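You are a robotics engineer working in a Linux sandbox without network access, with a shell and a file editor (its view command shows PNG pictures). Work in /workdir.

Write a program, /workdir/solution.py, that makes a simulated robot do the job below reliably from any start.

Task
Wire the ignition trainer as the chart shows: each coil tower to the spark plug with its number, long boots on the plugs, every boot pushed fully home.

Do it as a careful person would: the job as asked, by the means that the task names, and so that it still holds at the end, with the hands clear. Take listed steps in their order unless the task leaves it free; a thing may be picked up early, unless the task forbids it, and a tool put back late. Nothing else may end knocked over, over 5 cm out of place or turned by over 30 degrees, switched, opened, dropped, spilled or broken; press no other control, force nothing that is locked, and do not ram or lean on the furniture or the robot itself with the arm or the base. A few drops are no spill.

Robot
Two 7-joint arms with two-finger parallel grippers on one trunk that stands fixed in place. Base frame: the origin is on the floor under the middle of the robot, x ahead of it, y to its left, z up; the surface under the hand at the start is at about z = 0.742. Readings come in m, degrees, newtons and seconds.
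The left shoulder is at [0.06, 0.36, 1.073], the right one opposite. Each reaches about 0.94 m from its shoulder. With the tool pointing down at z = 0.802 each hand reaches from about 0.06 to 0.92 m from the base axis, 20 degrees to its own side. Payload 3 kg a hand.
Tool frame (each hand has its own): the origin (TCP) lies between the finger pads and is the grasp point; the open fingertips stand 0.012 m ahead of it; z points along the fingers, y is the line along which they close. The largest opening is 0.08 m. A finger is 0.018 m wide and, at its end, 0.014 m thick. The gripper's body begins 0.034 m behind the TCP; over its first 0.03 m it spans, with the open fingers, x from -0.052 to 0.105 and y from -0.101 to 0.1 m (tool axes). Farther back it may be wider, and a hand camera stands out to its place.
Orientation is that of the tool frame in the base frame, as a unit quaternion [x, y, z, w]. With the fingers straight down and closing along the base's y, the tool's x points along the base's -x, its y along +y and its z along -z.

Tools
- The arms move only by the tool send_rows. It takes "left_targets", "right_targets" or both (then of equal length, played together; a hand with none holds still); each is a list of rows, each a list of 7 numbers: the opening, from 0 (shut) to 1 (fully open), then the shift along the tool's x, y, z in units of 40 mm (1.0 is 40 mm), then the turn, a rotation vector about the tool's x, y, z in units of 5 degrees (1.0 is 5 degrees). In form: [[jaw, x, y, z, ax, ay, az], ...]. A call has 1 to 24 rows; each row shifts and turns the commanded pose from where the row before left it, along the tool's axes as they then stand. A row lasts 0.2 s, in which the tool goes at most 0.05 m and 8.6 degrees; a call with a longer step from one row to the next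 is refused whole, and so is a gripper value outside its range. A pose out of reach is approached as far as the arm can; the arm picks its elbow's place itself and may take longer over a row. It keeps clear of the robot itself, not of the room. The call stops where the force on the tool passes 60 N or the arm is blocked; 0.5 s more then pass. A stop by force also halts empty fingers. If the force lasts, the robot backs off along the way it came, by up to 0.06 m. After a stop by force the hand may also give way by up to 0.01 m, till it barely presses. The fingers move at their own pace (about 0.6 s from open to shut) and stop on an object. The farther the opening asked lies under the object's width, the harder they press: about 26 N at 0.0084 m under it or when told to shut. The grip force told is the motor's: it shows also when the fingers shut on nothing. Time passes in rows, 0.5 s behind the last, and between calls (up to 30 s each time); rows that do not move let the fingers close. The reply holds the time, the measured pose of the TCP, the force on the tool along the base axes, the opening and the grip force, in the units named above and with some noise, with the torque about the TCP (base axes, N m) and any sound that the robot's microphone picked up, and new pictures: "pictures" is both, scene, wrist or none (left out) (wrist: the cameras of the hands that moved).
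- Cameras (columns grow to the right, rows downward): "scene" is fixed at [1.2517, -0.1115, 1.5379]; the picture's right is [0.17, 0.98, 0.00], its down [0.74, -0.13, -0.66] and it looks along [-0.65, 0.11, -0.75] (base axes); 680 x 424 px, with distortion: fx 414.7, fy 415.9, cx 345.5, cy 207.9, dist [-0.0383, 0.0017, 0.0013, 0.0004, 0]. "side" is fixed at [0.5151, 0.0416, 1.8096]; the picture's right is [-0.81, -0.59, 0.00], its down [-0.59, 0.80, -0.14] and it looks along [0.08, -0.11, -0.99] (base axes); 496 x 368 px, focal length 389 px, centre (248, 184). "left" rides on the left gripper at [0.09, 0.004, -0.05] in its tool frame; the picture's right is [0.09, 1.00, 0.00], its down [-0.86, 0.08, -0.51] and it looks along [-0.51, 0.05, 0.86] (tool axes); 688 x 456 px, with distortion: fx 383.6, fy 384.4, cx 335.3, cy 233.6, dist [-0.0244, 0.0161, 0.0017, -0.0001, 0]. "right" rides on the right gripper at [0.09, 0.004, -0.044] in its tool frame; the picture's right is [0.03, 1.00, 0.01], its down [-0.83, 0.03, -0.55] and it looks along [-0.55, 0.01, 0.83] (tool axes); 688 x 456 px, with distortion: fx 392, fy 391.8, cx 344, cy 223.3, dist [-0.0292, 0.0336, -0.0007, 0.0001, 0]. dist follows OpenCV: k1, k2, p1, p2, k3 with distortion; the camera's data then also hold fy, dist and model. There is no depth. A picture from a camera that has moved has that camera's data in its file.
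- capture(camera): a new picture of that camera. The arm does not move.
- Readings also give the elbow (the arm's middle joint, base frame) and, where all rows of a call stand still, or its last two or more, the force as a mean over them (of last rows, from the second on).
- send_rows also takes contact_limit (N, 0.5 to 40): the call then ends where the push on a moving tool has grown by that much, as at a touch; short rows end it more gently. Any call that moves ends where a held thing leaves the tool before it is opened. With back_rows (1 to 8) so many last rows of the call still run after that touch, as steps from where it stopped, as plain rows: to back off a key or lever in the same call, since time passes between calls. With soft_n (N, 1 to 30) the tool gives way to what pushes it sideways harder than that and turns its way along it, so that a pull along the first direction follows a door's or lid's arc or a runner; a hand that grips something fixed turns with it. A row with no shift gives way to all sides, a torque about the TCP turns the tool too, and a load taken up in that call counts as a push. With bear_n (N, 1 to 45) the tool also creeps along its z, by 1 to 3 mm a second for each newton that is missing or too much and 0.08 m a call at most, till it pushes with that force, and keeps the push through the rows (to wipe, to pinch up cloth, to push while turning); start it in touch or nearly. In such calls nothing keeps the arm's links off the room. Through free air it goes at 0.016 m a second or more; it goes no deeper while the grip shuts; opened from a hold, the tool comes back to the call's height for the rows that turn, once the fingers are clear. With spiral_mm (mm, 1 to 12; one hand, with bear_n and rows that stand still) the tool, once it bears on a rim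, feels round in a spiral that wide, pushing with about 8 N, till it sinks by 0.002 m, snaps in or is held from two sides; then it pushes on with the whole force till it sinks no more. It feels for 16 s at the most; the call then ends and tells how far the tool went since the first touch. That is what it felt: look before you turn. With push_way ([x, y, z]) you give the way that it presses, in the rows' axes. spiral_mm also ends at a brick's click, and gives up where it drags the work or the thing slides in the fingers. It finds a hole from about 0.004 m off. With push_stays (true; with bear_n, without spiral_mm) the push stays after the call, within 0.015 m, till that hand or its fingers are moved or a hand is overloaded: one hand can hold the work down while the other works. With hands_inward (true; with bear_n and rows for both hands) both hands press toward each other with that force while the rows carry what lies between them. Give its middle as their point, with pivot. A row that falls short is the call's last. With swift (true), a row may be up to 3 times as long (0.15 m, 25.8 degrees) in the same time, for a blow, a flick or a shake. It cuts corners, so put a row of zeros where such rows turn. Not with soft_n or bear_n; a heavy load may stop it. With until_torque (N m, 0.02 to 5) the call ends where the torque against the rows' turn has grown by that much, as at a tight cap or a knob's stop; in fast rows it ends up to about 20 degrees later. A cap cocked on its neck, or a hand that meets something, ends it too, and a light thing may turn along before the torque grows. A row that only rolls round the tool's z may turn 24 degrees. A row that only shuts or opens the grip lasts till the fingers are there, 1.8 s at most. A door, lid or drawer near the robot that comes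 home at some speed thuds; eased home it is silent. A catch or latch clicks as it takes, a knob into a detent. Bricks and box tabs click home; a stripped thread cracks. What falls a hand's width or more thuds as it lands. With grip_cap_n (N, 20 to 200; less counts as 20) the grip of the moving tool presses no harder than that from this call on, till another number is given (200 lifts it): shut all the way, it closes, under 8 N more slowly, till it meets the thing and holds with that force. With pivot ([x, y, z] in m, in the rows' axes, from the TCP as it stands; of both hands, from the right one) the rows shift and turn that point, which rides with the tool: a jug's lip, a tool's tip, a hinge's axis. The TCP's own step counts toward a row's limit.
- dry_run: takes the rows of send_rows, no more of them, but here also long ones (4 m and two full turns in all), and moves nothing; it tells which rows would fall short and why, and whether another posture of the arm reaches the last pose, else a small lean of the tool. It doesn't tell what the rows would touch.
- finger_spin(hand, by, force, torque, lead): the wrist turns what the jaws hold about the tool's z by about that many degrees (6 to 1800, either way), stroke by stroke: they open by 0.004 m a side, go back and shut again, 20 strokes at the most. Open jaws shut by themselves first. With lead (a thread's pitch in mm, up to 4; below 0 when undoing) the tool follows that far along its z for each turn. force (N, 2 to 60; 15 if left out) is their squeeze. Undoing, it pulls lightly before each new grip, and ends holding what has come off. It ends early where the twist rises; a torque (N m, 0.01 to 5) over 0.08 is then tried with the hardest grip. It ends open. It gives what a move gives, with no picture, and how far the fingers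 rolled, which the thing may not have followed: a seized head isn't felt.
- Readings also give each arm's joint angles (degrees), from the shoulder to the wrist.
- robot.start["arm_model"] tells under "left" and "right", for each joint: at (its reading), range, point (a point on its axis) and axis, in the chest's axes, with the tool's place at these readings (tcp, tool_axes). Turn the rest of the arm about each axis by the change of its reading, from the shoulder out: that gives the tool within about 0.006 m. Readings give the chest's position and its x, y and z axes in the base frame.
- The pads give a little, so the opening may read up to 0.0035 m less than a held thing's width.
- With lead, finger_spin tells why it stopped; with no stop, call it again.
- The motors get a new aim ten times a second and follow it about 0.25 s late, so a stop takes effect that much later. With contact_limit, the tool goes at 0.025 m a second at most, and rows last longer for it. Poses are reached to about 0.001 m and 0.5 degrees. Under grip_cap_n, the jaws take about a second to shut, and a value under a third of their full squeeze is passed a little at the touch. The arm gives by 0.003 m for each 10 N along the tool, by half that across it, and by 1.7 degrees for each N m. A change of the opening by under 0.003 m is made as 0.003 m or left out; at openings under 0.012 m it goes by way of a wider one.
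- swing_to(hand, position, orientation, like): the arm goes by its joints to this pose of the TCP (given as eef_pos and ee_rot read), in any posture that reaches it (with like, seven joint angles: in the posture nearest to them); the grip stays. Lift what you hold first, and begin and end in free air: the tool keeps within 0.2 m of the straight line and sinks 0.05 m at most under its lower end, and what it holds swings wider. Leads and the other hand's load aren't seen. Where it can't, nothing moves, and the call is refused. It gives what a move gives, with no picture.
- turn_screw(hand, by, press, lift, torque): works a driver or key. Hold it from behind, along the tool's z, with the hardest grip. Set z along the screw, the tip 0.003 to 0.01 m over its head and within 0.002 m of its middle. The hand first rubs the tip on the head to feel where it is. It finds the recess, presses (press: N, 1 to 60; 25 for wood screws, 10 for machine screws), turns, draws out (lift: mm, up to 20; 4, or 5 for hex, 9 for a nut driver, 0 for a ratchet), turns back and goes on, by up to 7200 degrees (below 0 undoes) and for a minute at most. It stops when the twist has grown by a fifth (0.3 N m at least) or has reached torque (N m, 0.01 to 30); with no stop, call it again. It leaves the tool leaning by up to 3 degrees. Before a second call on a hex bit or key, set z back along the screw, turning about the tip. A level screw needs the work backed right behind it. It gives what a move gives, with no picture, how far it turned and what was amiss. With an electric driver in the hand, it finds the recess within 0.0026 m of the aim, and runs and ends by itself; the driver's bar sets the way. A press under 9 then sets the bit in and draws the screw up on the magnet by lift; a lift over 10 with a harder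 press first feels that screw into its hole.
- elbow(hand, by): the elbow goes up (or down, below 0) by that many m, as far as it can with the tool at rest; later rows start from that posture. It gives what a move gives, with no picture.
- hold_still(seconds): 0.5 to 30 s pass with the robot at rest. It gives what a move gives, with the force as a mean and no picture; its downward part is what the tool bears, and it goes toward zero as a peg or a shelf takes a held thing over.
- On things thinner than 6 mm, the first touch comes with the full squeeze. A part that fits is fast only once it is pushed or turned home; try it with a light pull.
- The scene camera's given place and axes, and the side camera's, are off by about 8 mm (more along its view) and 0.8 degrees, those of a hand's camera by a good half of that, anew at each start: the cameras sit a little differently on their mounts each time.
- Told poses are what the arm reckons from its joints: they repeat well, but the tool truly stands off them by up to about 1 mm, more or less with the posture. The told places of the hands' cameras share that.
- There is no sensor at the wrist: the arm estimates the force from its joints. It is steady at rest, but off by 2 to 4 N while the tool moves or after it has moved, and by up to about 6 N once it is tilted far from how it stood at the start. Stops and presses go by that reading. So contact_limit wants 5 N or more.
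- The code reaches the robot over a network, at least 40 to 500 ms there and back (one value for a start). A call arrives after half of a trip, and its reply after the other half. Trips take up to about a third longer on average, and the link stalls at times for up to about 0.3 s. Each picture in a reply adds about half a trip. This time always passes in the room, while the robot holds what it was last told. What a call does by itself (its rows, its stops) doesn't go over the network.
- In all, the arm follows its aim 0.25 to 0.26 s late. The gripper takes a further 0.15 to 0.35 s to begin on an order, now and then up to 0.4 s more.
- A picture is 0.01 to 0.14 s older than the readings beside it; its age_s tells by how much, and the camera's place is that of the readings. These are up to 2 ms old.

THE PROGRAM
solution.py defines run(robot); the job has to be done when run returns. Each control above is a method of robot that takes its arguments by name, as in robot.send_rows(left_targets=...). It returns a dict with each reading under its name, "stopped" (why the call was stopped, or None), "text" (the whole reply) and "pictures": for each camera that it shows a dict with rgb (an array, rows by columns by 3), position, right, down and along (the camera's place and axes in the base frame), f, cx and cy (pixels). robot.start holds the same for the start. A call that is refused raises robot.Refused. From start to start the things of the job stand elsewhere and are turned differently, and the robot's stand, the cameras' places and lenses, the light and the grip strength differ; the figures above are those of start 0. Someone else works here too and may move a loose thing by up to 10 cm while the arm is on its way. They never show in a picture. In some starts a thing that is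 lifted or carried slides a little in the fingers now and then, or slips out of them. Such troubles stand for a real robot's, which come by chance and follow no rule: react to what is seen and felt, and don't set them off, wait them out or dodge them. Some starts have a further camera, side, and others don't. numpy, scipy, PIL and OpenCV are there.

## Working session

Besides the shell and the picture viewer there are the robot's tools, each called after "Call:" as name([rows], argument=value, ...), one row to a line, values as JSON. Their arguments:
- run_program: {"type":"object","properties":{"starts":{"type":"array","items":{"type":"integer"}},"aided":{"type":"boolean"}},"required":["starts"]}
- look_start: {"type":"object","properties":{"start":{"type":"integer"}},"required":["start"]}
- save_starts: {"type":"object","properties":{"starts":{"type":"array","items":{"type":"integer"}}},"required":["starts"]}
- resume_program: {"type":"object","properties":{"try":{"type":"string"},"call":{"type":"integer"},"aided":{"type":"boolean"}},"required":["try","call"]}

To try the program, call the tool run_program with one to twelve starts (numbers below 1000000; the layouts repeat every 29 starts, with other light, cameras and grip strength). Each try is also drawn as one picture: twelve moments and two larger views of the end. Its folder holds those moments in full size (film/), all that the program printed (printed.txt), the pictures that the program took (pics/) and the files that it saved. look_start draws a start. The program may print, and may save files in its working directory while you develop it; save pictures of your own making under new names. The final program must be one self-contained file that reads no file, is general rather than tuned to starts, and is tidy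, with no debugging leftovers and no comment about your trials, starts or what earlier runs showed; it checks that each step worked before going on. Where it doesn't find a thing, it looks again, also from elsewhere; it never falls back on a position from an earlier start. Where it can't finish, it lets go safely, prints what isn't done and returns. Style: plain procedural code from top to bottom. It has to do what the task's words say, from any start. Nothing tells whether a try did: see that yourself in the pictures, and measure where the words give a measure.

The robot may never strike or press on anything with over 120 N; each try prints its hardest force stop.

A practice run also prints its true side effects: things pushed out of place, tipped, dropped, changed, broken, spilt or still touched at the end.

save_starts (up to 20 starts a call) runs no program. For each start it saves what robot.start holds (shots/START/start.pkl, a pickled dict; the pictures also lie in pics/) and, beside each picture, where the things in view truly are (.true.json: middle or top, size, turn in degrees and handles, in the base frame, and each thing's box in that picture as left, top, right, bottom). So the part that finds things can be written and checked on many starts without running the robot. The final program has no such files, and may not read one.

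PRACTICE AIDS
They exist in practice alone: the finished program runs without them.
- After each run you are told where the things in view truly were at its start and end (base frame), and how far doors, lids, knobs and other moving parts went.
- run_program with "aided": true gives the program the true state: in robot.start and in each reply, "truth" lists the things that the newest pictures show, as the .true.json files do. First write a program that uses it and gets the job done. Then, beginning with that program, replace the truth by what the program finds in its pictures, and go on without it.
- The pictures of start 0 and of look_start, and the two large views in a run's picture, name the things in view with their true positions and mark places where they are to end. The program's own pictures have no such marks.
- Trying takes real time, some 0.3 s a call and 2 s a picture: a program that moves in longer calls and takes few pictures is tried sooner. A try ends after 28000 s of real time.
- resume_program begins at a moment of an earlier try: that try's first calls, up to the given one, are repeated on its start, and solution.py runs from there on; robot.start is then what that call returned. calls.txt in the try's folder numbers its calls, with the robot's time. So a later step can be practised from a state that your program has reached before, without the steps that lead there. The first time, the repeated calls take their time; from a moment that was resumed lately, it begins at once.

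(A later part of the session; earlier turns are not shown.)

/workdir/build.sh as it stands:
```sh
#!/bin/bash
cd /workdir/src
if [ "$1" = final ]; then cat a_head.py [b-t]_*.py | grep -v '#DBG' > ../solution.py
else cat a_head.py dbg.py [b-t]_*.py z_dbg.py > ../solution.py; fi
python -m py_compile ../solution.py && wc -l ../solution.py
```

Call:
run_program(starts=[3,10,11,13,14,15,16,18])

```text
start 3: the program ran to its end; ended at 97 s after 45 calls; force stops 0; side effects: none; picture: runs/021_start3/film.png
truly, at the start (base frame, m): ignition lead middle [0.356, 0.193, 0.752]; long boot middle [0.375, 0.07, 0.756], turned -113.0 degrees; short boot middle [0.423, 0.078, 0.757], turned 169.0 degrees; ignition lead middle [0.521, -0.14, 0.752]; long boot middle [0.438, -0.047, 0.756], turned -121.0 degrees; short boot middle [0.474, -0.015, 0.757], turned 177.0 degrees; ignition lead middle [0.545, -0.472, 0.752]; long boot middle [0.49, -0.357, 0.756], turned -147.0 degrees; short boot middle [0.554, -0.338, 0.757], turned 156.0 degrees; ignition lead middle [0.54, 0.205, 0.752]; long boot middle [0.463, 0.1, 0.756], turned -165.0 degrees; short boot middle [0.571, 0.066, 0.757], turned 174.0 degrees; ignition lead middle [0.677, -0.016, 0.752]; long boot middle [0.652, -0.136, 0.756], turned -136.0 degrees; short boot middle [0.699, -0.148, 0.757], turned 103.0 degrees; ignition lead middle [0.688, -0.401, 0.752]
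truly, at the end (base frame, m): ignition lead middle [0.356, 0.193, 0.752]; long boot middle [0.375, 0.07, 0.756], turned -113.0 degrees; short boot middle [0.423, 0.078, 0.757], turned 169.0 degrees; ignition lead middle [0.521, -0.14, 0.752]; long boot middle [0.438, -0.047, 0.756], turned -121.0 degrees; short boot middle [0.474, -0.015, 0.757], turned 177.0 degrees; ignition lead middle [0.545, -0.472, 0.752]; long boot middle [0.49, -0.357, 0.756], turned -147.0 degrees; short boot middle [0.554, -0.338, 0.757], turned 156.0 degrees; ignition lead middle [0.54, 0.205, 0.752]; long boot middle [0.463, 0.1, 0.756], turned -165.0 degrees; short boot middle [0.571, 0.066, 0.757], turned 174.0 degrees; ignition lead middle [0.677, -0.016, 0.752]; long boot middle [0.652, -0.136, 0.756], turned -136.0 degrees; short boot middle [0.699, -0.148, 0.757], turned 103.0 degrees; ignition lead middle [0.688, -0.401, 0.752]
Not done: no boot has snapped home on plug 1, plug 3, plug 5, plug 2, plug 4, plug 6, tower 1, tower 4, tower 5, tower 2, tower 3, tower 6
time 97 plans 0 failed 0 pics 24

start 10: the program ran to its end; ended at 76 s after 45 calls; force stops 0; side effects: none; picture: runs/021_start10/film.png
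truly, at the start (base frame, m): ignition lead middle [0.464, 0.208, 0.745]; long boot middle [0.359, 0.138, 0.749], turned 174.0 degrees; short boot middle [0.39, 0.099, 0.75], turned 84.0 degrees; ignition lead middle [0.369, -0.186, 0.745]; long boot middle [0.342, -0.052, 0.749], turned -172.0 degrees; short boot middle [0.452, -0.079, 0.75], turned 74.0 degrees; ignition lead middle [0.31, -0.424, 0.745]; long boot middle [0.32, -0.299, 0.749], turned -167.0 degrees; short boot middle [0.367, -0.305, 0.75], turned 144.0 degrees; ignition lead middle [0.589, 0.273, 0.746]; long boot middle [0.575, 0.145, 0.749], turned 19.0 degrees; short boot middle [0.639, 0.152, 0.75], turned 54.0 degrees; ignition lead middle [0.499, 0.02, 0.745]; long boot middle [0.49, -0.104, 0.749], turned -130.0 degrees; short boot middle [0.539, -0.107, 0.75], turned 158.0 degrees; ignition lead middle [0.45, -0.351, 0.745]
truly, at the end (base frame, m): ignition lead middle [0.464, 0.208, 0.745]; long boot middle [0.359, 0.138, 0.749], turned 174.0 degrees; short boot middle [0.39, 0.099, 0.75], turned 84.0 degrees; ignition lead middle [0.369, -0.186, 0.745]; long boot middle [0.342, -0.052, 0.749], turned -172.0 degrees; short boot middle [0.452, -0.079, 0.75], turned 74.0 degrees; ignition lead middle [0.31, -0.424, 0.745]; long boot middle [0.32, -0.299, 0.749], turned -167.0 degrees; short boot middle [0.367, -0.305, 0.75], turned 144.0 degrees; ignition lead middle [0.589, 0.273, 0.746]; long boot middle [0.575, 0.145, 0.749], turned 19.0 degrees; short boot middle [0.639, 0.152, 0.75], turned 54.0 degrees; ignition lead middle [0.499, 0.02, 0.745]; long boot middle [0.49, -0.104, 0.749], turned -130.0 degrees; short boot middle [0.539, -0.107, 0.75], turned 158.0 degrees; ignition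 lead middle [0.45, -0.351, 0.745]
Not done: no boot has snapped home on plug 1, plug 3, plug 5, plug 2, plug 4, plug 6, tower 1, tower 4, tower 5, tower 2, tower 3, tower 6
time 76 plans 0 failed 0 pics 24

start 11: the program ran to its end; ended at 85 s after 46 calls; force stops 0; side effects: none; picture: runs/021_start11/film.png
truly, at the start (base frame, m): ignition lead middle [0.53, 0.306, 0.743]; long boot middle [0.481, 0.192, 0.747], turned -158.0 degrees; short boot middle [0.538, 0.171, 0.748], turned 143.0 degrees; ignition lead middle [0.542, -0.052, 0.743]; long boot middle [0.481, 0.056, 0.747], turned -140.0 degrees; short boot middle [0.544, 0.084, 0.748], turned 129.0 degrees; ignition lead middle [0.414, -0.305, 0.743]; long boot middle [0.412, -0.18, 0.747], turned -161.0 degrees; short boot middle [0.461, -0.18, 0.748], turned 136.0 degrees; ignition lead middle [0.638, 0.27, 0.743]; long boot middle [0.593, 0.144, 0.747], turned -105.0 degrees; short boot middle [0.706, 0.147, 0.748], turned 167.0 degrees; ignition lead middle [0.68, -0.006, 0.743]; long boot middle [0.606, -0.103, 0.747], turned -159.0 degrees; short boot middle [0.643, -0.136, 0.748], turned 74.0 degrees; ignition lead middle [0.574, -0.358, 0.743]
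truly, at the end (base frame, m): ignition lead middle [0.53, 0.306, 0.743]; long boot middle [0.481, 0.192, 0.747], turned -158.0 degrees; short boot middle [0.538, 0.171, 0.748], turned 143.0 degrees; ignition lead middle [0.542, -0.052, 0.743]; long boot middle [0.481, 0.056, 0.747], turned -140.0 degrees; short boot middle [0.544, 0.084, 0.748], turned 129.0 degrees; ignition lead middle [0.414, -0.305, 0.743]; long boot middle [0.412, -0.18, 0.747], turned -161.0 degrees; short boot middle [0.461, -0.18, 0.748], turned 136.0 degrees; ignition lead middle [0.638, 0.27, 0.743]; long boot middle [0.593, 0.144, 0.747], turned -105.0 degrees; short boot middle [0.706, 0.147, 0.748], turned 167.0 degrees; ignition lead middle [0.68, -0.006, 0.743]; long boot middle [0.606, -0.103, 0.747], turned -159.0 degrees; short boot middle [0.643, -0.136, 0.748], turned 74.0 degrees; ignition lead middle [0.574, -0.358, 0.743]
Not done: no boot has snapped home on plug 1, plug 3, plug 5, plug 2, plug 4, plug 6, tower 1, tower 4, tower 5, tower 2, tower 3, tower 6
time 85 plans 0 failed 0 pics 24

start 13: the program ran to its end; ended at 80 s after 46 calls; force stops 0; side effects: none; picture: runs/021_start13/film.png
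truly, at the start (base frame, m): ignition lead middle [0.542, 0.362, 0.737]; long boot middle [0.474, 0.247, 0.741], turned -130.0 degrees; short boot middle [0.583, 0.229, 0.742], turned 154.0 degrees; ignition lead middle [0.602, -0.122, 0.737]; long boot middle [0.544, -0.012, 0.741], turned -135.0 degrees; short boot middle [0.587, 0.011, 0.742], turned 163.0 degrees; ignition lead middle [0.589, -0.393, 0.737]; long boot middle [0.543, -0.277, 0.741], turned -141.0 degrees; short boot middle [0.589, -0.259, 0.742], turned 157.0 degrees; ignition lead middle [0.663, 0.343, 0.737]; long boot middle [0.646, 0.222, 0.741], turned -147.0 degrees; short boot middle [0.7, 0.211, 0.742], turned 137.0 degrees; ignition lead middle [0.671, 0.114, 0.737]; long boot middle [0.645, 0.004, 0.741], turned -26.0 degrees; short boot middle [0.736, -0.003, 0.742], turned 127.0 degrees; ignition lead middle [0.802, -0.204, 0.737]
truly, at the end (base frame, m): ignition lead middle [0.542, 0.362, 0.737]; long boot middle [0.474, 0.247, 0.741], turned -130.0 degrees; short boot middle [0.583, 0.229, 0.742], turned 154.0 degrees; ignition lead middle [0.602, -0.122, 0.737]; long boot middle [0.544, -0.012, 0.741], turned -135.0 degrees; short boot middle [0.587, 0.011, 0.742], turned 163.0 degrees; ignition lead middle [0.589, -0.393, 0.737]; long boot middle [0.543, -0.277, 0.741], turned -141.0 degrees; short boot middle [0.589, -0.259, 0.742], turned 157.0 degrees; ignition lead middle [0.663, 0.343, 0.737]; long boot middle [0.646, 0.222, 0.741], turned -147.0 degrees; short boot middle [0.7, 0.211, 0.742], turned 137.0 degrees; ignition lead middle [0.671, 0.114, 0.737]; long boot middle [0.645, 0.004, 0.741], turned -26.0 degrees; short boot middle [0.736, -0.003, 0.742], turned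 127.0 degrees; ignition lead middle [0.802, -0.204, 0.737]
Not done: no boot has snapped home on plug 1, plug 3, plug 5, plug 2, plug 4, plug 6, tower 1, tower 4, tower 5, tower 2, tower 3, tower 6
time 80 plans 0 failed 0 pics 24

start 14: the program ran to its end; ended at 82 s after 46 calls; force stops 0; side effects: none; picture: runs/021_start14/film.png
truly, at the start (base frame, m): ignition lead middle [0.469, 0.245, 0.74]; long boot middle [0.399, 0.145, 0.742], turned -167.0 degrees; short boot middle [0.436, 0.115, 0.743], turned 95.0 degrees; ignition lead middle [0.358, -0.255, 0.738]; long boot middle [0.386, -0.134, 0.742], turned -172.0 degrees; short boot middle [0.434, -0.145, 0.743], turned 121.0 degrees; ignition lead middle [0.455, -0.479, 0.738]; long boot middle [0.356, -0.386, 0.742], turned -134.0 degrees; short boot middle [0.461, -0.339, 0.743], turned 164.0 degrees; ignition lead middle [0.523, 0.238, 0.74]; long boot middle [0.525, 0.116, 0.744], turned -33.0 degrees; short boot middle [0.569, 0.112, 0.743], turned 10.0 degrees; ignition lead middle [0.479, -0.063, 0.738]; long boot middle [0.561, -0.154, 0.742], turned -110.0 degrees; short boot middle [0.586, -0.125, 0.743], turned 108.0 degrees; ignition lead middle [0.585, -0.341, 0.738]
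truly, at the end (base frame, m): ignition lead middle [0.469, 0.245, 0.74]; long boot middle [0.399, 0.145, 0.742], turned -167.0 degrees; short boot middle [0.436, 0.115, 0.743], turned 95.0 degrees; ignition lead middle [0.358, -0.255, 0.738]; long boot middle [0.386, -0.134, 0.742], turned -172.0 degrees; short boot middle [0.434, -0.145, 0.743], turned 121.0 degrees; ignition lead middle [0.455, -0.479, 0.738]; long boot middle [0.356, -0.386, 0.742], turned -134.0 degrees; short boot middle [0.461, -0.339, 0.743], turned 164.0 degrees; ignition lead middle [0.523, 0.238, 0.74]; long boot middle [0.525, 0.116, 0.744], turned -33.0 degrees; short boot middle [0.569, 0.112, 0.743], turned 10.0 degrees; ignition lead middle [0.479, -0.063, 0.738]; long boot middle [0.561, -0.154, 0.742], turned -110.0 degrees; short boot middle [0.586, -0.125, 0.743], turned 108.0 degrees; ignition lead middle [0.585, -0.341, 0.738]
Not done: no boot has snapped home on plug 1, plug 3, plug 5, plug 2, plug 4, plug 6, tower 1, tower 4, tower 5, tower 2, tower 3, tower 6
time 82 plans 0 failed 0 pics 24

start 15: the program ran to its end; ended at 98 s after 46 calls; force stops 0; side effects: none; picture: runs/021_start15/film.png
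truly, at the start (base frame, m): ignition lead middle [0.401, 0.312, 0.745]; long boot middle [0.428, 0.191, 0.749], turned -155.0 degrees; short boot middle [0.476, 0.202, 0.75], turned -170.0 degrees; ignition lead middle [0.509, -0.09, 0.745]; long boot middle [0.478, 0.027, 0.749], turned -136.0 degrees; short boot middle [0.524, 0.045, 0.75], turned 110.0 degrees; ignition lead middle [0.43, -0.415, 0.747]; long boot middle [0.452, -0.293, 0.749], turned -21.0 degrees; short boot middle [0.493, -0.298, 0.752], turned -82.0 degrees; ignition lead middle [0.662, 0.376, 0.745]; long boot middle [0.629, 0.257, 0.749], turned -137.0 degrees; short boot middle [0.676, 0.244, 0.75], turned 145.0 degrees; ignition lead middle [0.707, -0.094, 0.745]; long boot middle [0.673, -0.208, 0.749], turned -130.0 degrees; short boot middle [0.717, -0.23, 0.75], turned 92.0 degrees; ignition lead middle [0.512, -0.293, 0.745]
truly, at the end (base frame, m): ignition lead middle [0.401, 0.312, 0.745]; long boot middle [0.428, 0.191, 0.749], turned -155.0 degrees; short boot middle [0.476, 0.202, 0.75], turned -170.0 degrees; ignition lead middle [0.509, -0.09, 0.745]; long boot middle [0.478, 0.027, 0.749], turned -136.0 degrees; short boot middle [0.524, 0.045, 0.75], turned 110.0 degrees; ignition lead middle [0.43, -0.415, 0.747]; long boot middle [0.452, -0.293, 0.749], turned -21.0 degrees; short boot middle [0.493, -0.298, 0.752], turned -82.0 degrees; ignition lead middle [0.662, 0.376, 0.745]; long boot middle [0.629, 0.257, 0.749], turned -137.0 degrees; short boot middle [0.676, 0.244, 0.75], turned 145.0 degrees; ignition lead middle [0.707, -0.094, 0.745]; long boot middle [0.673, -0.208, 0.749], turned -130.0 degrees; short boot middle [0.717, -0.23, 0.75], turned 92.0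 degrees; ignition lead middle [0.512, -0.293, 0.745]
Not done: no boot has snapped home on plug 1, plug 3, plug 5, plug 2, plug 4, plug 6, tower 1, tower 4, tower 5, tower 2, tower 3, tower 6
time 98 plans 0 failed 0 pics 24

start 16: the program ran to its end; ended at 91 s after 46 calls; force stops 0; side effects: none; picture: runs/021_start16/film.png
truly, at the start (base frame, m): ignition lead middle [0.525, 0.118, 0.744]; long boot middle [0.413, 0.174, 0.748], turned -151.0 degrees; short boot middle [0.401, 0.06, 0.75], turned -33.0 degrees; ignition lead middle [0.503, -0.099, 0.744]; long boot middle [0.427, 0.003, 0.748], turned -128.0 degrees; short boot middle [0.46, 0.005, 0.75], turned -95.0 degrees; ignition lead middle [0.471, -0.38, 0.744]; long boot middle [0.415, -0.263, 0.748], turned -142.0 degrees; short boot middle [0.515, -0.245, 0.75], turned 118.0 degrees; ignition lead middle [0.683, 0.351, 0.744]; long boot middle [0.605, 0.254, 0.748], turned -160.0 degrees; short boot middle [0.644, 0.224, 0.75], turned 122.0 degrees; ignition lead middle [0.635, 0.059, 0.744]; long boot middle [0.546, -0.028, 0.748], turned -174.0 degrees; short boot middle [0.577, -0.059, 0.75], turned 121.0 degrees; ignition lead middle [0.605, -0.314, 0.744]
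truly, at the end (base frame, m): ignition lead middle [0.525, 0.118, 0.744]; long boot middle [0.413, 0.174, 0.748], turned -151.0 degrees; short boot middle [0.401, 0.06, 0.75], turned -33.0 degrees; ignition lead middle [0.503, -0.099, 0.744]; long boot middle [0.427, 0.003, 0.748], turned -128.0 degrees; short boot middle [0.46, 0.005, 0.75], turned -95.0 degrees; ignition lead middle [0.471, -0.38, 0.744]; long boot middle [0.415, -0.263, 0.748], turned -142.0 degrees; short boot middle [0.515, -0.245, 0.75], turned 118.0 degrees; ignition lead middle [0.683, 0.351, 0.744]; long boot middle [0.605, 0.254, 0.748], turned -160.0 degrees; short boot middle [0.644, 0.224, 0.75], turned 122.0 degrees; ignition lead middle [0.635, 0.059, 0.744]; long boot middle [0.546, -0.028, 0.748], turned -174.0 degrees; short boot middle [0.577, -0.059, 0.75], turned 121.0 degrees; ignition lead middle [0.605, -0.314, 0.744]
Not done: no boot has snapped home on plug 1, plug 3, plug 5, plug 2, plug 4, plug 6, tower 1, tower 4, tower 5, tower 2, tower 3, tower 6
time 91 plans 0 failed 0 pics 24

start 18: the program ran to its end; ended at 82 s after 45 calls; force stops 0; side effects: none; picture: runs/021_start18/film.png
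truly, at the start (base frame, m): ignition lead middle [0.394, 0.254, 0.746]; long boot middle [0.355, 0.136, 0.75], turned -139.0 degrees; short boot middle [0.402, 0.12, 0.751], turned 143.0 degrees; ignition lead middle [0.452, -0.197, 0.746]; long boot middle [0.397, -0.085, 0.75], turned -136.0 degrees; short boot middle [0.441, -0.063, 0.751], turned 162.0 degrees; ignition lead middle [0.437, -0.473, 0.746]; long boot middle [0.422, -0.349, 0.75], turned -156.0 degrees; short boot middle [0.471, -0.344, 0.751], turned 142.0 degrees; ignition lead middle [0.475, 0.297, 0.746]; long boot middle [0.46, 0.174, 0.75], turned -128.0 degrees; short boot middle [0.509, 0.168, 0.751], turned 154.0 degrees; ignition lead middle [0.624, -0.068, 0.746]; long boot middle [0.612, -0.19, 0.75], turned -132.0 degrees; short boot middle [0.661, -0.197, 0.751], turned 109.0 degrees; ignition lead middle [0.532, -0.31, 0.746]
truly, at the end (base frame, m): ignition lead middle [0.394, 0.254, 0.746]; long boot middle [0.355, 0.136, 0.75], turned -139.0 degrees; short boot middle [0.402, 0.12, 0.751], turned 143.0 degrees; ignition lead middle [0.452, -0.197, 0.746]; long boot middle [0.397, -0.085, 0.75], turned -136.0 degrees; short boot middle [0.441, -0.063, 0.751], turned 162.0 degrees; ignition lead middle [0.437, -0.473, 0.746]; long boot middle [0.422, -0.349, 0.75], turned -156.0 degrees; short boot middle [0.471, -0.344, 0.751], turned 142.0 degrees; ignition lead middle [0.475, 0.297, 0.746]; long boot middle [0.46, 0.174, 0.75], turned -128.0 degrees; short boot middle [0.509, 0.168, 0.751], turned 154.0 degrees; ignition lead middle [0.624, -0.068, 0.746]; long boot middle [0.612, -0.19, 0.75], turned -132.0 degrees; short boot middle [0.661, -0.197, 0.751], turned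 109.0 degrees; ignition lead middle [0.532, -0.31, 0.746]
Not done: no boot has snapped home on plug 1, plug 3, plug 5, plug 2, plug 4, plug 6, tower 1, tower 4, tower 5, tower 2, tower 3, tower 6
time 82 plans 0 failed 0 pics 24
```

```bash
cd /workdir && ./build.sh; python sk.py 020_start{3,10,11,13,14,15,16,18} 008_start5; for s in 3 10 11 13 14 15 16 18; do grep survey runs/020_start$s/log.txt | cut -c1-260; done; grep '(-0.06' runs/020_start*/log.txt | cut -c1-150
```

```text
1281 ../solution.py
Traceback (most recent call last):
  File "/workdir/sk.py", line 19, in <module>
    K,E=load_run(d); S=[e for e in E if 'leads' in e]
        ~~~~~~~~^^^
  File "/workdir/off.py", line 14, in load_run
    K,E=pickle.load(open(f'/workdir/runs/{d}/kept.pkl','rb'))
                    ~~~~^^^^^^^^^^^^^^^^^^^^^^^^^^^^^^^^^^^^
FileNotFoundError: [Errno 2] No such file or directory: '/workdir/runs/020_start3/kept.pkl'
grep: runs/020_start3/log.txt: No such file or directory
grep: runs/020_start10/log.txt: No such file or directory
grep: runs/020_start11/log.txt: No such file or directory
grep: runs/020_start13/log.txt: No such file or directory
grep: runs/020_start14/log.txt: No such file or directory
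grep: runs/020_start15/log.txt: No such file or directory
grep: runs/020_start16/log.txt: No such file or directory
grep: runs/020_start18/log.txt: No such file or directory
grep: runs/020_start*/log.txt: No such file or directory
```

View /workdir/v/a.png

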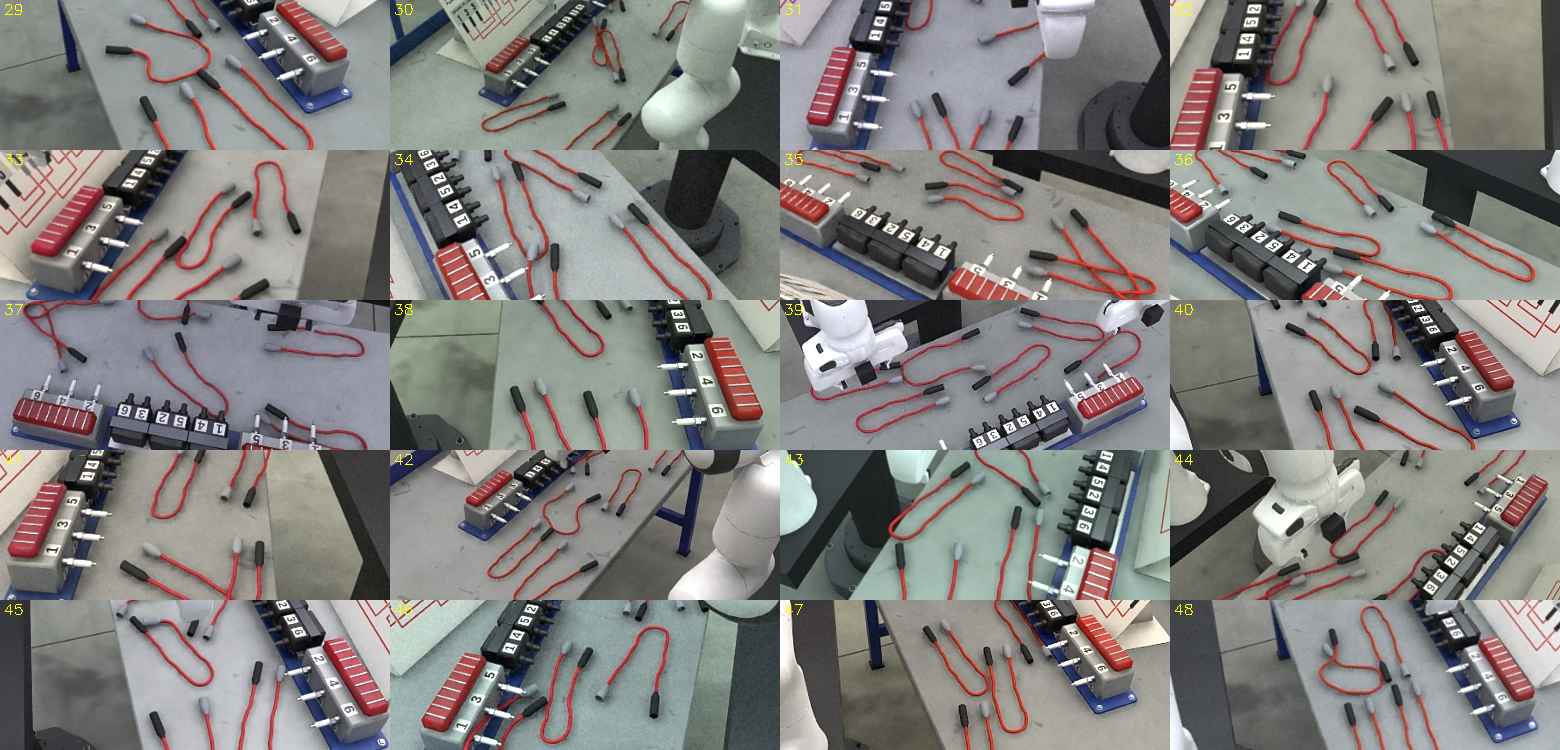

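```bash
cd /workdir && ls && wc -l src/* && cat src/a_head.py src/b_motion.py src/c_camera.py
```

```text
__pycache__
build.sh
cal4.pkl
dev.py
ed.py
exp.sh
exp1.py
exp2.py
film.py
jobs.pkl
keys.txt
lg.sh
m1.py
m2.py
m3.py
m4.py
m5.log
m5.pkl
m5.py
m6.py
m7.py
mkjob.py
mont.py
off.py
old_collect.py
pics
pics.py
pl.sh
rod.py
rod2.py
runs
sh.py
shots
sk.py
solution.py
src
src_v1
src_v2
start0
story.py
sv.py
v
x1.py
x2.py
x3.py
x3lib.py
x4.py
x5.py
xlib.py
y1.py
y2.py
y3.py
y4.py
y5.py
y6.py
y7.py
z1.py
z2.py
z3.py
z4.py
z5.py
   78 src/a_head.py
  139 src/b_motion.py
   71 src/c_camera.py
  108 src/d_trainer.py
   24 src/dbg.py
   26 src/e_digits.py
  116 src/f_boots.py
  181 src/g_cables.py
  294 src/h_plan.py
  183 src/i_act.py
   55 src/t_main.py
    6 src/z_dbg.py
 1281 total
"""Wire the ignition trainer: each coil tower to the spark plug with the same number.

The number labels give the trainer's place and calibrate the hand cameras. Then, lead by
lead, the cables are traced in pictures from above, a long boot is pushed on a plug, and the
short boot at the other end of that cable is pushed on the tower with the plug's number.

Lengths are in metres, angles in degrees. Places are in the trainer's frame: the origin is on
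the table under the middle of the tower tips, x is the way that boots go on, z is up.
A pose is [x, y, z, yaw, pitch, roll]; with all three angles 0 the fingers point down and
the hand's camera looks toward +x.
"""
import contextlib
import itertools

import cv2
import numpy as np
from scipy import ndimage
from scipy.optimize import least_squares, linear_sum_assignment
from scipy.spatial import cKDTree
from scipy.spatial.transform import Rotation

# The trainer. Its twelve posts are six plugs and then six towers, each from left to right.
POST_Y = np.array([0.3, 0.24, 0.18, -0.18, -0.24, -0.3, 0.102, 0.064, 0.019, -0.019, -0.064, -0.102])
POST_Z = 0.0525
PLUGS, TOWERS = range(6), range(6, 12)
LABELS = np.c_[[0.0578] * 6 + [0.05] * 6, POST_Y, [0.079] * 6 + [0.077] * 6]
LABEL_SIDE = 0.024
DIGITS = """
.##.. .###. .###. ..##. ####. .###.
###.. ##.## ##.## ..##. ##... ##...
..#.. ...## ...## .#.#. ####. ##...
..#.. ..##. ..##. .#.#. ##### #####
..#.. .##.. ...## ##.## ....# ##..#
..#.. ##... ##.## ##### #..## ##.##
##### ##### .###. ...#. .###. .###.
"""

# The leads. For a boot: its length, its radius, how far from its tail it may be gripped, the
# posts that take it, how far it goes over one, and the x of its tail when it is home.
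LONG = {"length": 0.058, "radius": 0.0085, "grips": [0.028, 0.042], "posts": PLUGS, "depth": 0.031, "home": -0.0395}
SHORT = {"length": 0.038, "radius": 0.0095, "grips": [0.025], "posts": TOWERS, "depth": 0.017, "home": -0.021}
TAPER = 0.014
CABLE_LENGTH = 0.433
CABLE_RADIUS = 0.0035

# A lead is modelled as a chain of balls. For each: how far it is along the cable, and how
# much it would matter if another lead came to lie on it.
BOOT_BALLS, CABLE_BALLS = 6, 62
ALONG = np.r_[np.linspace(-0.052, -0.006, BOOT_BALLS), np.linspace(0, CABLE_LENGTH, CABLE_BALLS),
              np.linspace(0.006, 0.032, BOOT_BALLS) + CABLE_LENGTH]
WORTH = np.repeat([1.3, 0.1, 0.3], [BOOT_BALLS, CABLE_BALLS, BOOT_BALLS])

# Seeing. A lookout is the place (x, y) on the table that the left hand looks at, and its pitch.
LOOKOUTS = [(-0.13, 0.5, -14), (-0.2, 0.3, -28), (-0.15, 0.15, -8), (-0.1, 0.17, -28), (-0.24, 0.42, -5)]
TRACE_STEP = 0.007
BEND_COST = 2.5
SURE_BOOT = 0.6
SURE_PAIR = 5

# Handling.
LEANS = (0, 8, 15, 25, 33)  # how far the fingers may lean toward the mouth of a boot that they hold
HIGH = 0.17  # an empty hand clears everything at this height
HANG = 0.4  # a lead that is held by one end hangs free at this height
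NEAREST_X = -0.29  # leads are laid no nearer to the robot, for the table's edge
FIRM_PUSH = 50
HOME_WITHIN = 0.003
MOST_STEPS = 24

# The robot.
SIDES = {"left": 1, "right": -1}
ROUGH_TABLE_Z = 0.742
PARKED_JOINTS = [-43, -25, 0, 135, 0, 65, -43]
FULL_OPENING = 0.08
FINGERTIP = 0.012
# A finger's half width and thickness at two places along the tool's z.
FINGER_SECTIONS = [(FINGERTIP, 0.009, 0.014), (-0.034, 0.011, 0.027)]


# ---------------------------------------------------------------- moving the arms

def unit(vectors):
    return vectors / np.maximum(np.linalg.norm(vectors, axis=-1, keepdims=True), 1e-12)


def heading(yaw, rise=0.0):
    """Unit vectors with that yaw, rising by that angle."""
    yaw, rise = np.broadcast_arrays(np.radians(yaw), np.radians(rise))
    return np.stack([np.cos(yaw) * np.cos(rise), np.sin(yaw) * np.cos(rise), np.sin(rise)], -1)


def yaw_of(vectors):
    return np.degrees(np.arctan2(vectors[..., 1], vectors[..., 0]))


def about_z(yaw):
    return Rotation.from_euler("z", yaw, degrees=True).as_matrix()


def tool_axes(pose):
    lean = Rotation.from_euler("ZXY", pose[..., [3, 5, 4]] * [1, 1, -1], degrees=True)
    return lean.as_matrix() * [-1, 1, -1]


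def from_base(frame, point):
    """A point of the base frame in a frame that is given as [x, y, z, yaw]."""
    return (np.asarray(point) - frame[:3]) @ about_z(frame[3])


def wrist_turn(job, hand, pose):
    """About how far the last joint stands from the middle of its range at that pose."""
    middle = yaw_of(pose[..., :3] - from_base(job["frame"], job["shoulder"][hand])) - 45 * SIDES[hand]
    return (pose[..., 3] - middle + 180) % 360 - 180, middle


def unwound(job, hand, pose):
    """The pose, with the yaw at which the last joint is within its range."""
    pose = np.array(pose, float)
    pose[3] = sum(wrist_turn(job, hand, pose))
    return pose


def stretch(job, hand, pose):
    """The distance from the shoulder to the wrist at that pose."""
    along = tool_axes(pose)[..., 2]
    arm = pose[..., :3] - 0.207 * along - from_base(job["frame"], job["shoulder"][hand])
    return np.linalg.norm(arm - 0.088 * unit(arm - along * (arm * along).sum(-1, keepdims=True)), axis=-1)


def pose_of(job, hand):
    axes = about_z(-job["frame"][3]) @ Rotation.from_quat(job["reply"][hand + "_ee_rot"]).as_matrix()
    yaw, roll, pitch = Rotation.from_matrix(axes * [-1, 1, -1]).as_euler("ZXY", degrees=True)
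    return unwound(job, hand, [*from_base(job["frame"], job["reply"][hand + "_eef_pos"]), yaw, -pitch, roll])


def raised(pose, by):
    return np.asarray(pose) + [0, 0, by, 0, 0, 0]


def at_height(pose, z):
    return raised(pose, z - pose[2])


def drawn_back(pose, by):
    """The pose, moved back along the fingers."""
    return pose - by * np.r_[tool_axes(pose)[:, 2], 0, 0, 0]


def rows_through(job, hand, poses, step):
    """Rows that lead from where the hand is through the poses, at most step apart."""
    rows, here = [], pose_of(job, hand)
    for pose in poses:
        way = unwound(job, hand, pose) - here
        count = int(np.ceil(max(np.linalg.norm(way[:3]) / step, np.abs(way[3:]).sum() / max(step * 180, 8), 0.5)))
        for _ in range(count):
            axes, here = tool_axes(here), here + way / count
            turn = Rotation.from_matrix(axes.T @ tool_axes(here)).as_rotvec(degrees=True)
            rows.append([job["jaw"][hand], *(way[:3] @ axes / count / 0.04).tolist(), *(turn / 5).tolist()])
    return rows


def still_rows(job, hand, count):
    return [[job["jaw"][hand], 0, 0, 0, 0, 0, 0]] * count


def send(job, rows, **options):
    """Play the rows of one hand or both. True if nothing stopped them."""
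    count = max(len(part) for part in rows.values())
    rows = {hand: part + still_rows(job, hand, count - len(part)) for hand, part in rows.items()}
    for first in range(0, count, 24):
        targets = {hand + "_targets": part[first:first + 24] for hand, part in rows.items()}
        job["reply"] = job["robot"].send_rows(**targets, **options)
        job["snapped"] |= "snap" in str(job["reply"].get("heard"))
        note(job, rows, options)  #DBG
        if job["reply"]["stopped"]:
            return False
    return True


def move(job, hand, *poses, step=0.045, **options):
    return send(job, {hand: rows_through(job, hand, poses, step)}, **options)


def move_both(job, poses):
    return send(job, {hand: rows_through(job, hand, [pose], 0.045) for hand, pose in poses.items()})


def set_jaw(job, hand, opening):
    """Open or shut the fingers, and give the gap at which they end."""
    job["jaw"][hand] = float(opening / FULL_OPENING)
    send(job, {hand: still_rows(job, hand, 2)})
    return job["reply"][hand + "_finger_gap"]


def park(job, *hands):
    """Put the hands out of the way, each high up on its own side, and straighten any elbow that has wandered."""
    frame = job["frame"]
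    places = {hand: [0.36, 0.64 * SIDES[hand], float(frame[2]) + 0.37] for hand in hands}
    move_both(job, {hand: np.r_[from_base(frame, places[hand]), -frame[3], 0, 0] for hand in hands})
    for hand in hands:
        if abs(job["reply"][hand + "_joint angles"][2]) > 30:
            log(job, 'swing', hand, job["reply"][hand + "_joint angles"])  #DBG
            with contextlib.suppress(job["robot"].Refused):
                job["reply"] = job["robot"].swing_to(hand=hand, position=places[hand], orientation=[0, 1, 0, 0],
                                                     like=PARKED_JOINTS)
            log(job, 'swung', hand, job["reply"][hand + "_joint angles"])  #DBG


def make_room(job, hand):
    park(job, "left" if hand == "right" else "right")


def can_follow(job, hand, *poses):
    reply = job["robot"].dry_run(**{hand + "_targets": rows_through(job, hand, poses, 0.25)[:24]})
    if hand + " hand would fall short" in reply: log(job, 'dry', hand, reply["text"])  #DBG
    return hand + " hand would fall short" not in reply


# ---------------------------------------------------------------- the hand cameras

def take_picture(job, hand):
    """A picture with its lens, its told place, and that place as seen from the tool."""
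    shot = job["robot"].capture(camera=hand)["pictures"][hand]
    place = np.array(shot["position"], float)
    axes = np.array([shot["right"], shot["down"], shot["along"]], float).T
    tool = Rotation.from_quat(job["reply"][hand + "_ee_rot"]).as_matrix()
    picture = {"hand": hand, "rgb": np.asarray(shot["rgb"], np.float32), "told": (place, axes),
               "mount": ((place - job["reply"][hand + "_eef_pos"]) @ tool, tool.T @ axes),
               "focal": np.array([shot["f"], shot.get("fy", shot["f"])]),
               "centre": np.array([shot["cx"], shot["cy"]]), "dist": np.array(shot.get("dist", [0.0] * 5)),
               "gap": job["reply"][hand + "_finger_gap"]}
    keep(job, picture)  #DBG
    return picture


def corrected(camera, error):
    """A camera's place and axes, shifted and turned by the error of its mount."""
    place, axes = camera
    return place + axes @ error[:3], axes @ Rotation.from_rotvec(error[3:], degrees=True).as_matrix()


def placed(picture, frame, errors):
    """The picture as a view: with its camera's true place and axes in the frame."""
    place, axes = corrected(picture["told"], errors[picture["hand"]])
    return dict(picture, place=from_base(frame, place), axes=about_z(-frame[3]) @ axes)


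def project(view, points):
    """The pixels of the points; far outside the picture for points out of the lens's field."""
    local = (points - view["place"]) @ view["axes"]
    depth = np.maximum(local[..., 2], 1e-6)
    x, y = np.clip(local[..., 0] / depth, -1.3, 1.3), np.clip(local[..., 1] / depth, -1.0, 1.0)
    k1, k2, p1, p2 = view["dist"][:4]
    r2 = x * x + y * y
    gain = 1 + r2 * (k1 + k2 * r2) + 2 * (p1 * y + p2 * x)
    return np.stack([x * gain + p2 * r2, y * gain + p1 * r2], -1) * view["focal"] + view["centre"]


def sample(image, pixels):
    """The image's values at the pixels, 0 outside it."""
    flat = pixels.reshape(-1, 2).astype(np.float32)
    padded = np.pad(flat, ((0, -len(flat) % 1024), (0, 0))).reshape(-1, 1024, 2)
    values = cv2.remap(image, padded, None, cv2.INTER_LINEAR)
    return values.reshape(-1, *image.shape[2:])[:len(flat)].reshape(pixels.shape[:-1] + image.shape[2:])


def level_grid(middle, half_x, half_y, cell):
    """Points on the level plane round middle; x runs down the rows, y along them."""
    xs, ys = (np.arange(-round(half / cell), round(half / cell) + 1) * cell for half in (half_x, half_y))
    return np.stack(np.meshgrid(xs, ys, [0.0], indexing="ij"), -1)[:, :, 0] + middle


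def aimed(job, hand, point, distance, yaw, pitch):
    """The pose at which the hand's camera looks at the point, drawn in if it is out of reach."""
    place, axes = job["mount"][hand]
    pose = np.array([0, 0, 0, yaw, pitch, 0], float)
    pose[:3] = point - tool_axes(pose) @ (place + distance * axes[:, 2])
    inward = unit((from_base(job["frame"], job["shoulder"][hand]) - pose[:3])[:2])
    for _ in range(40):
        reach = stretch(job, hand, pose)
        pose[:2] += 0.01 * inward * (int(reach > 0.68) - int(reach < 0.27))
    return pose


def lookout(job, hand, x, y, pitch):
    """The pose high over the table from which the hand looks at (x, y), mirrored to its own side."""
    return aimed(job, hand, [x, y * SIDES[hand], 0], job["focal"][hand] / 880, 0, pitch)
```

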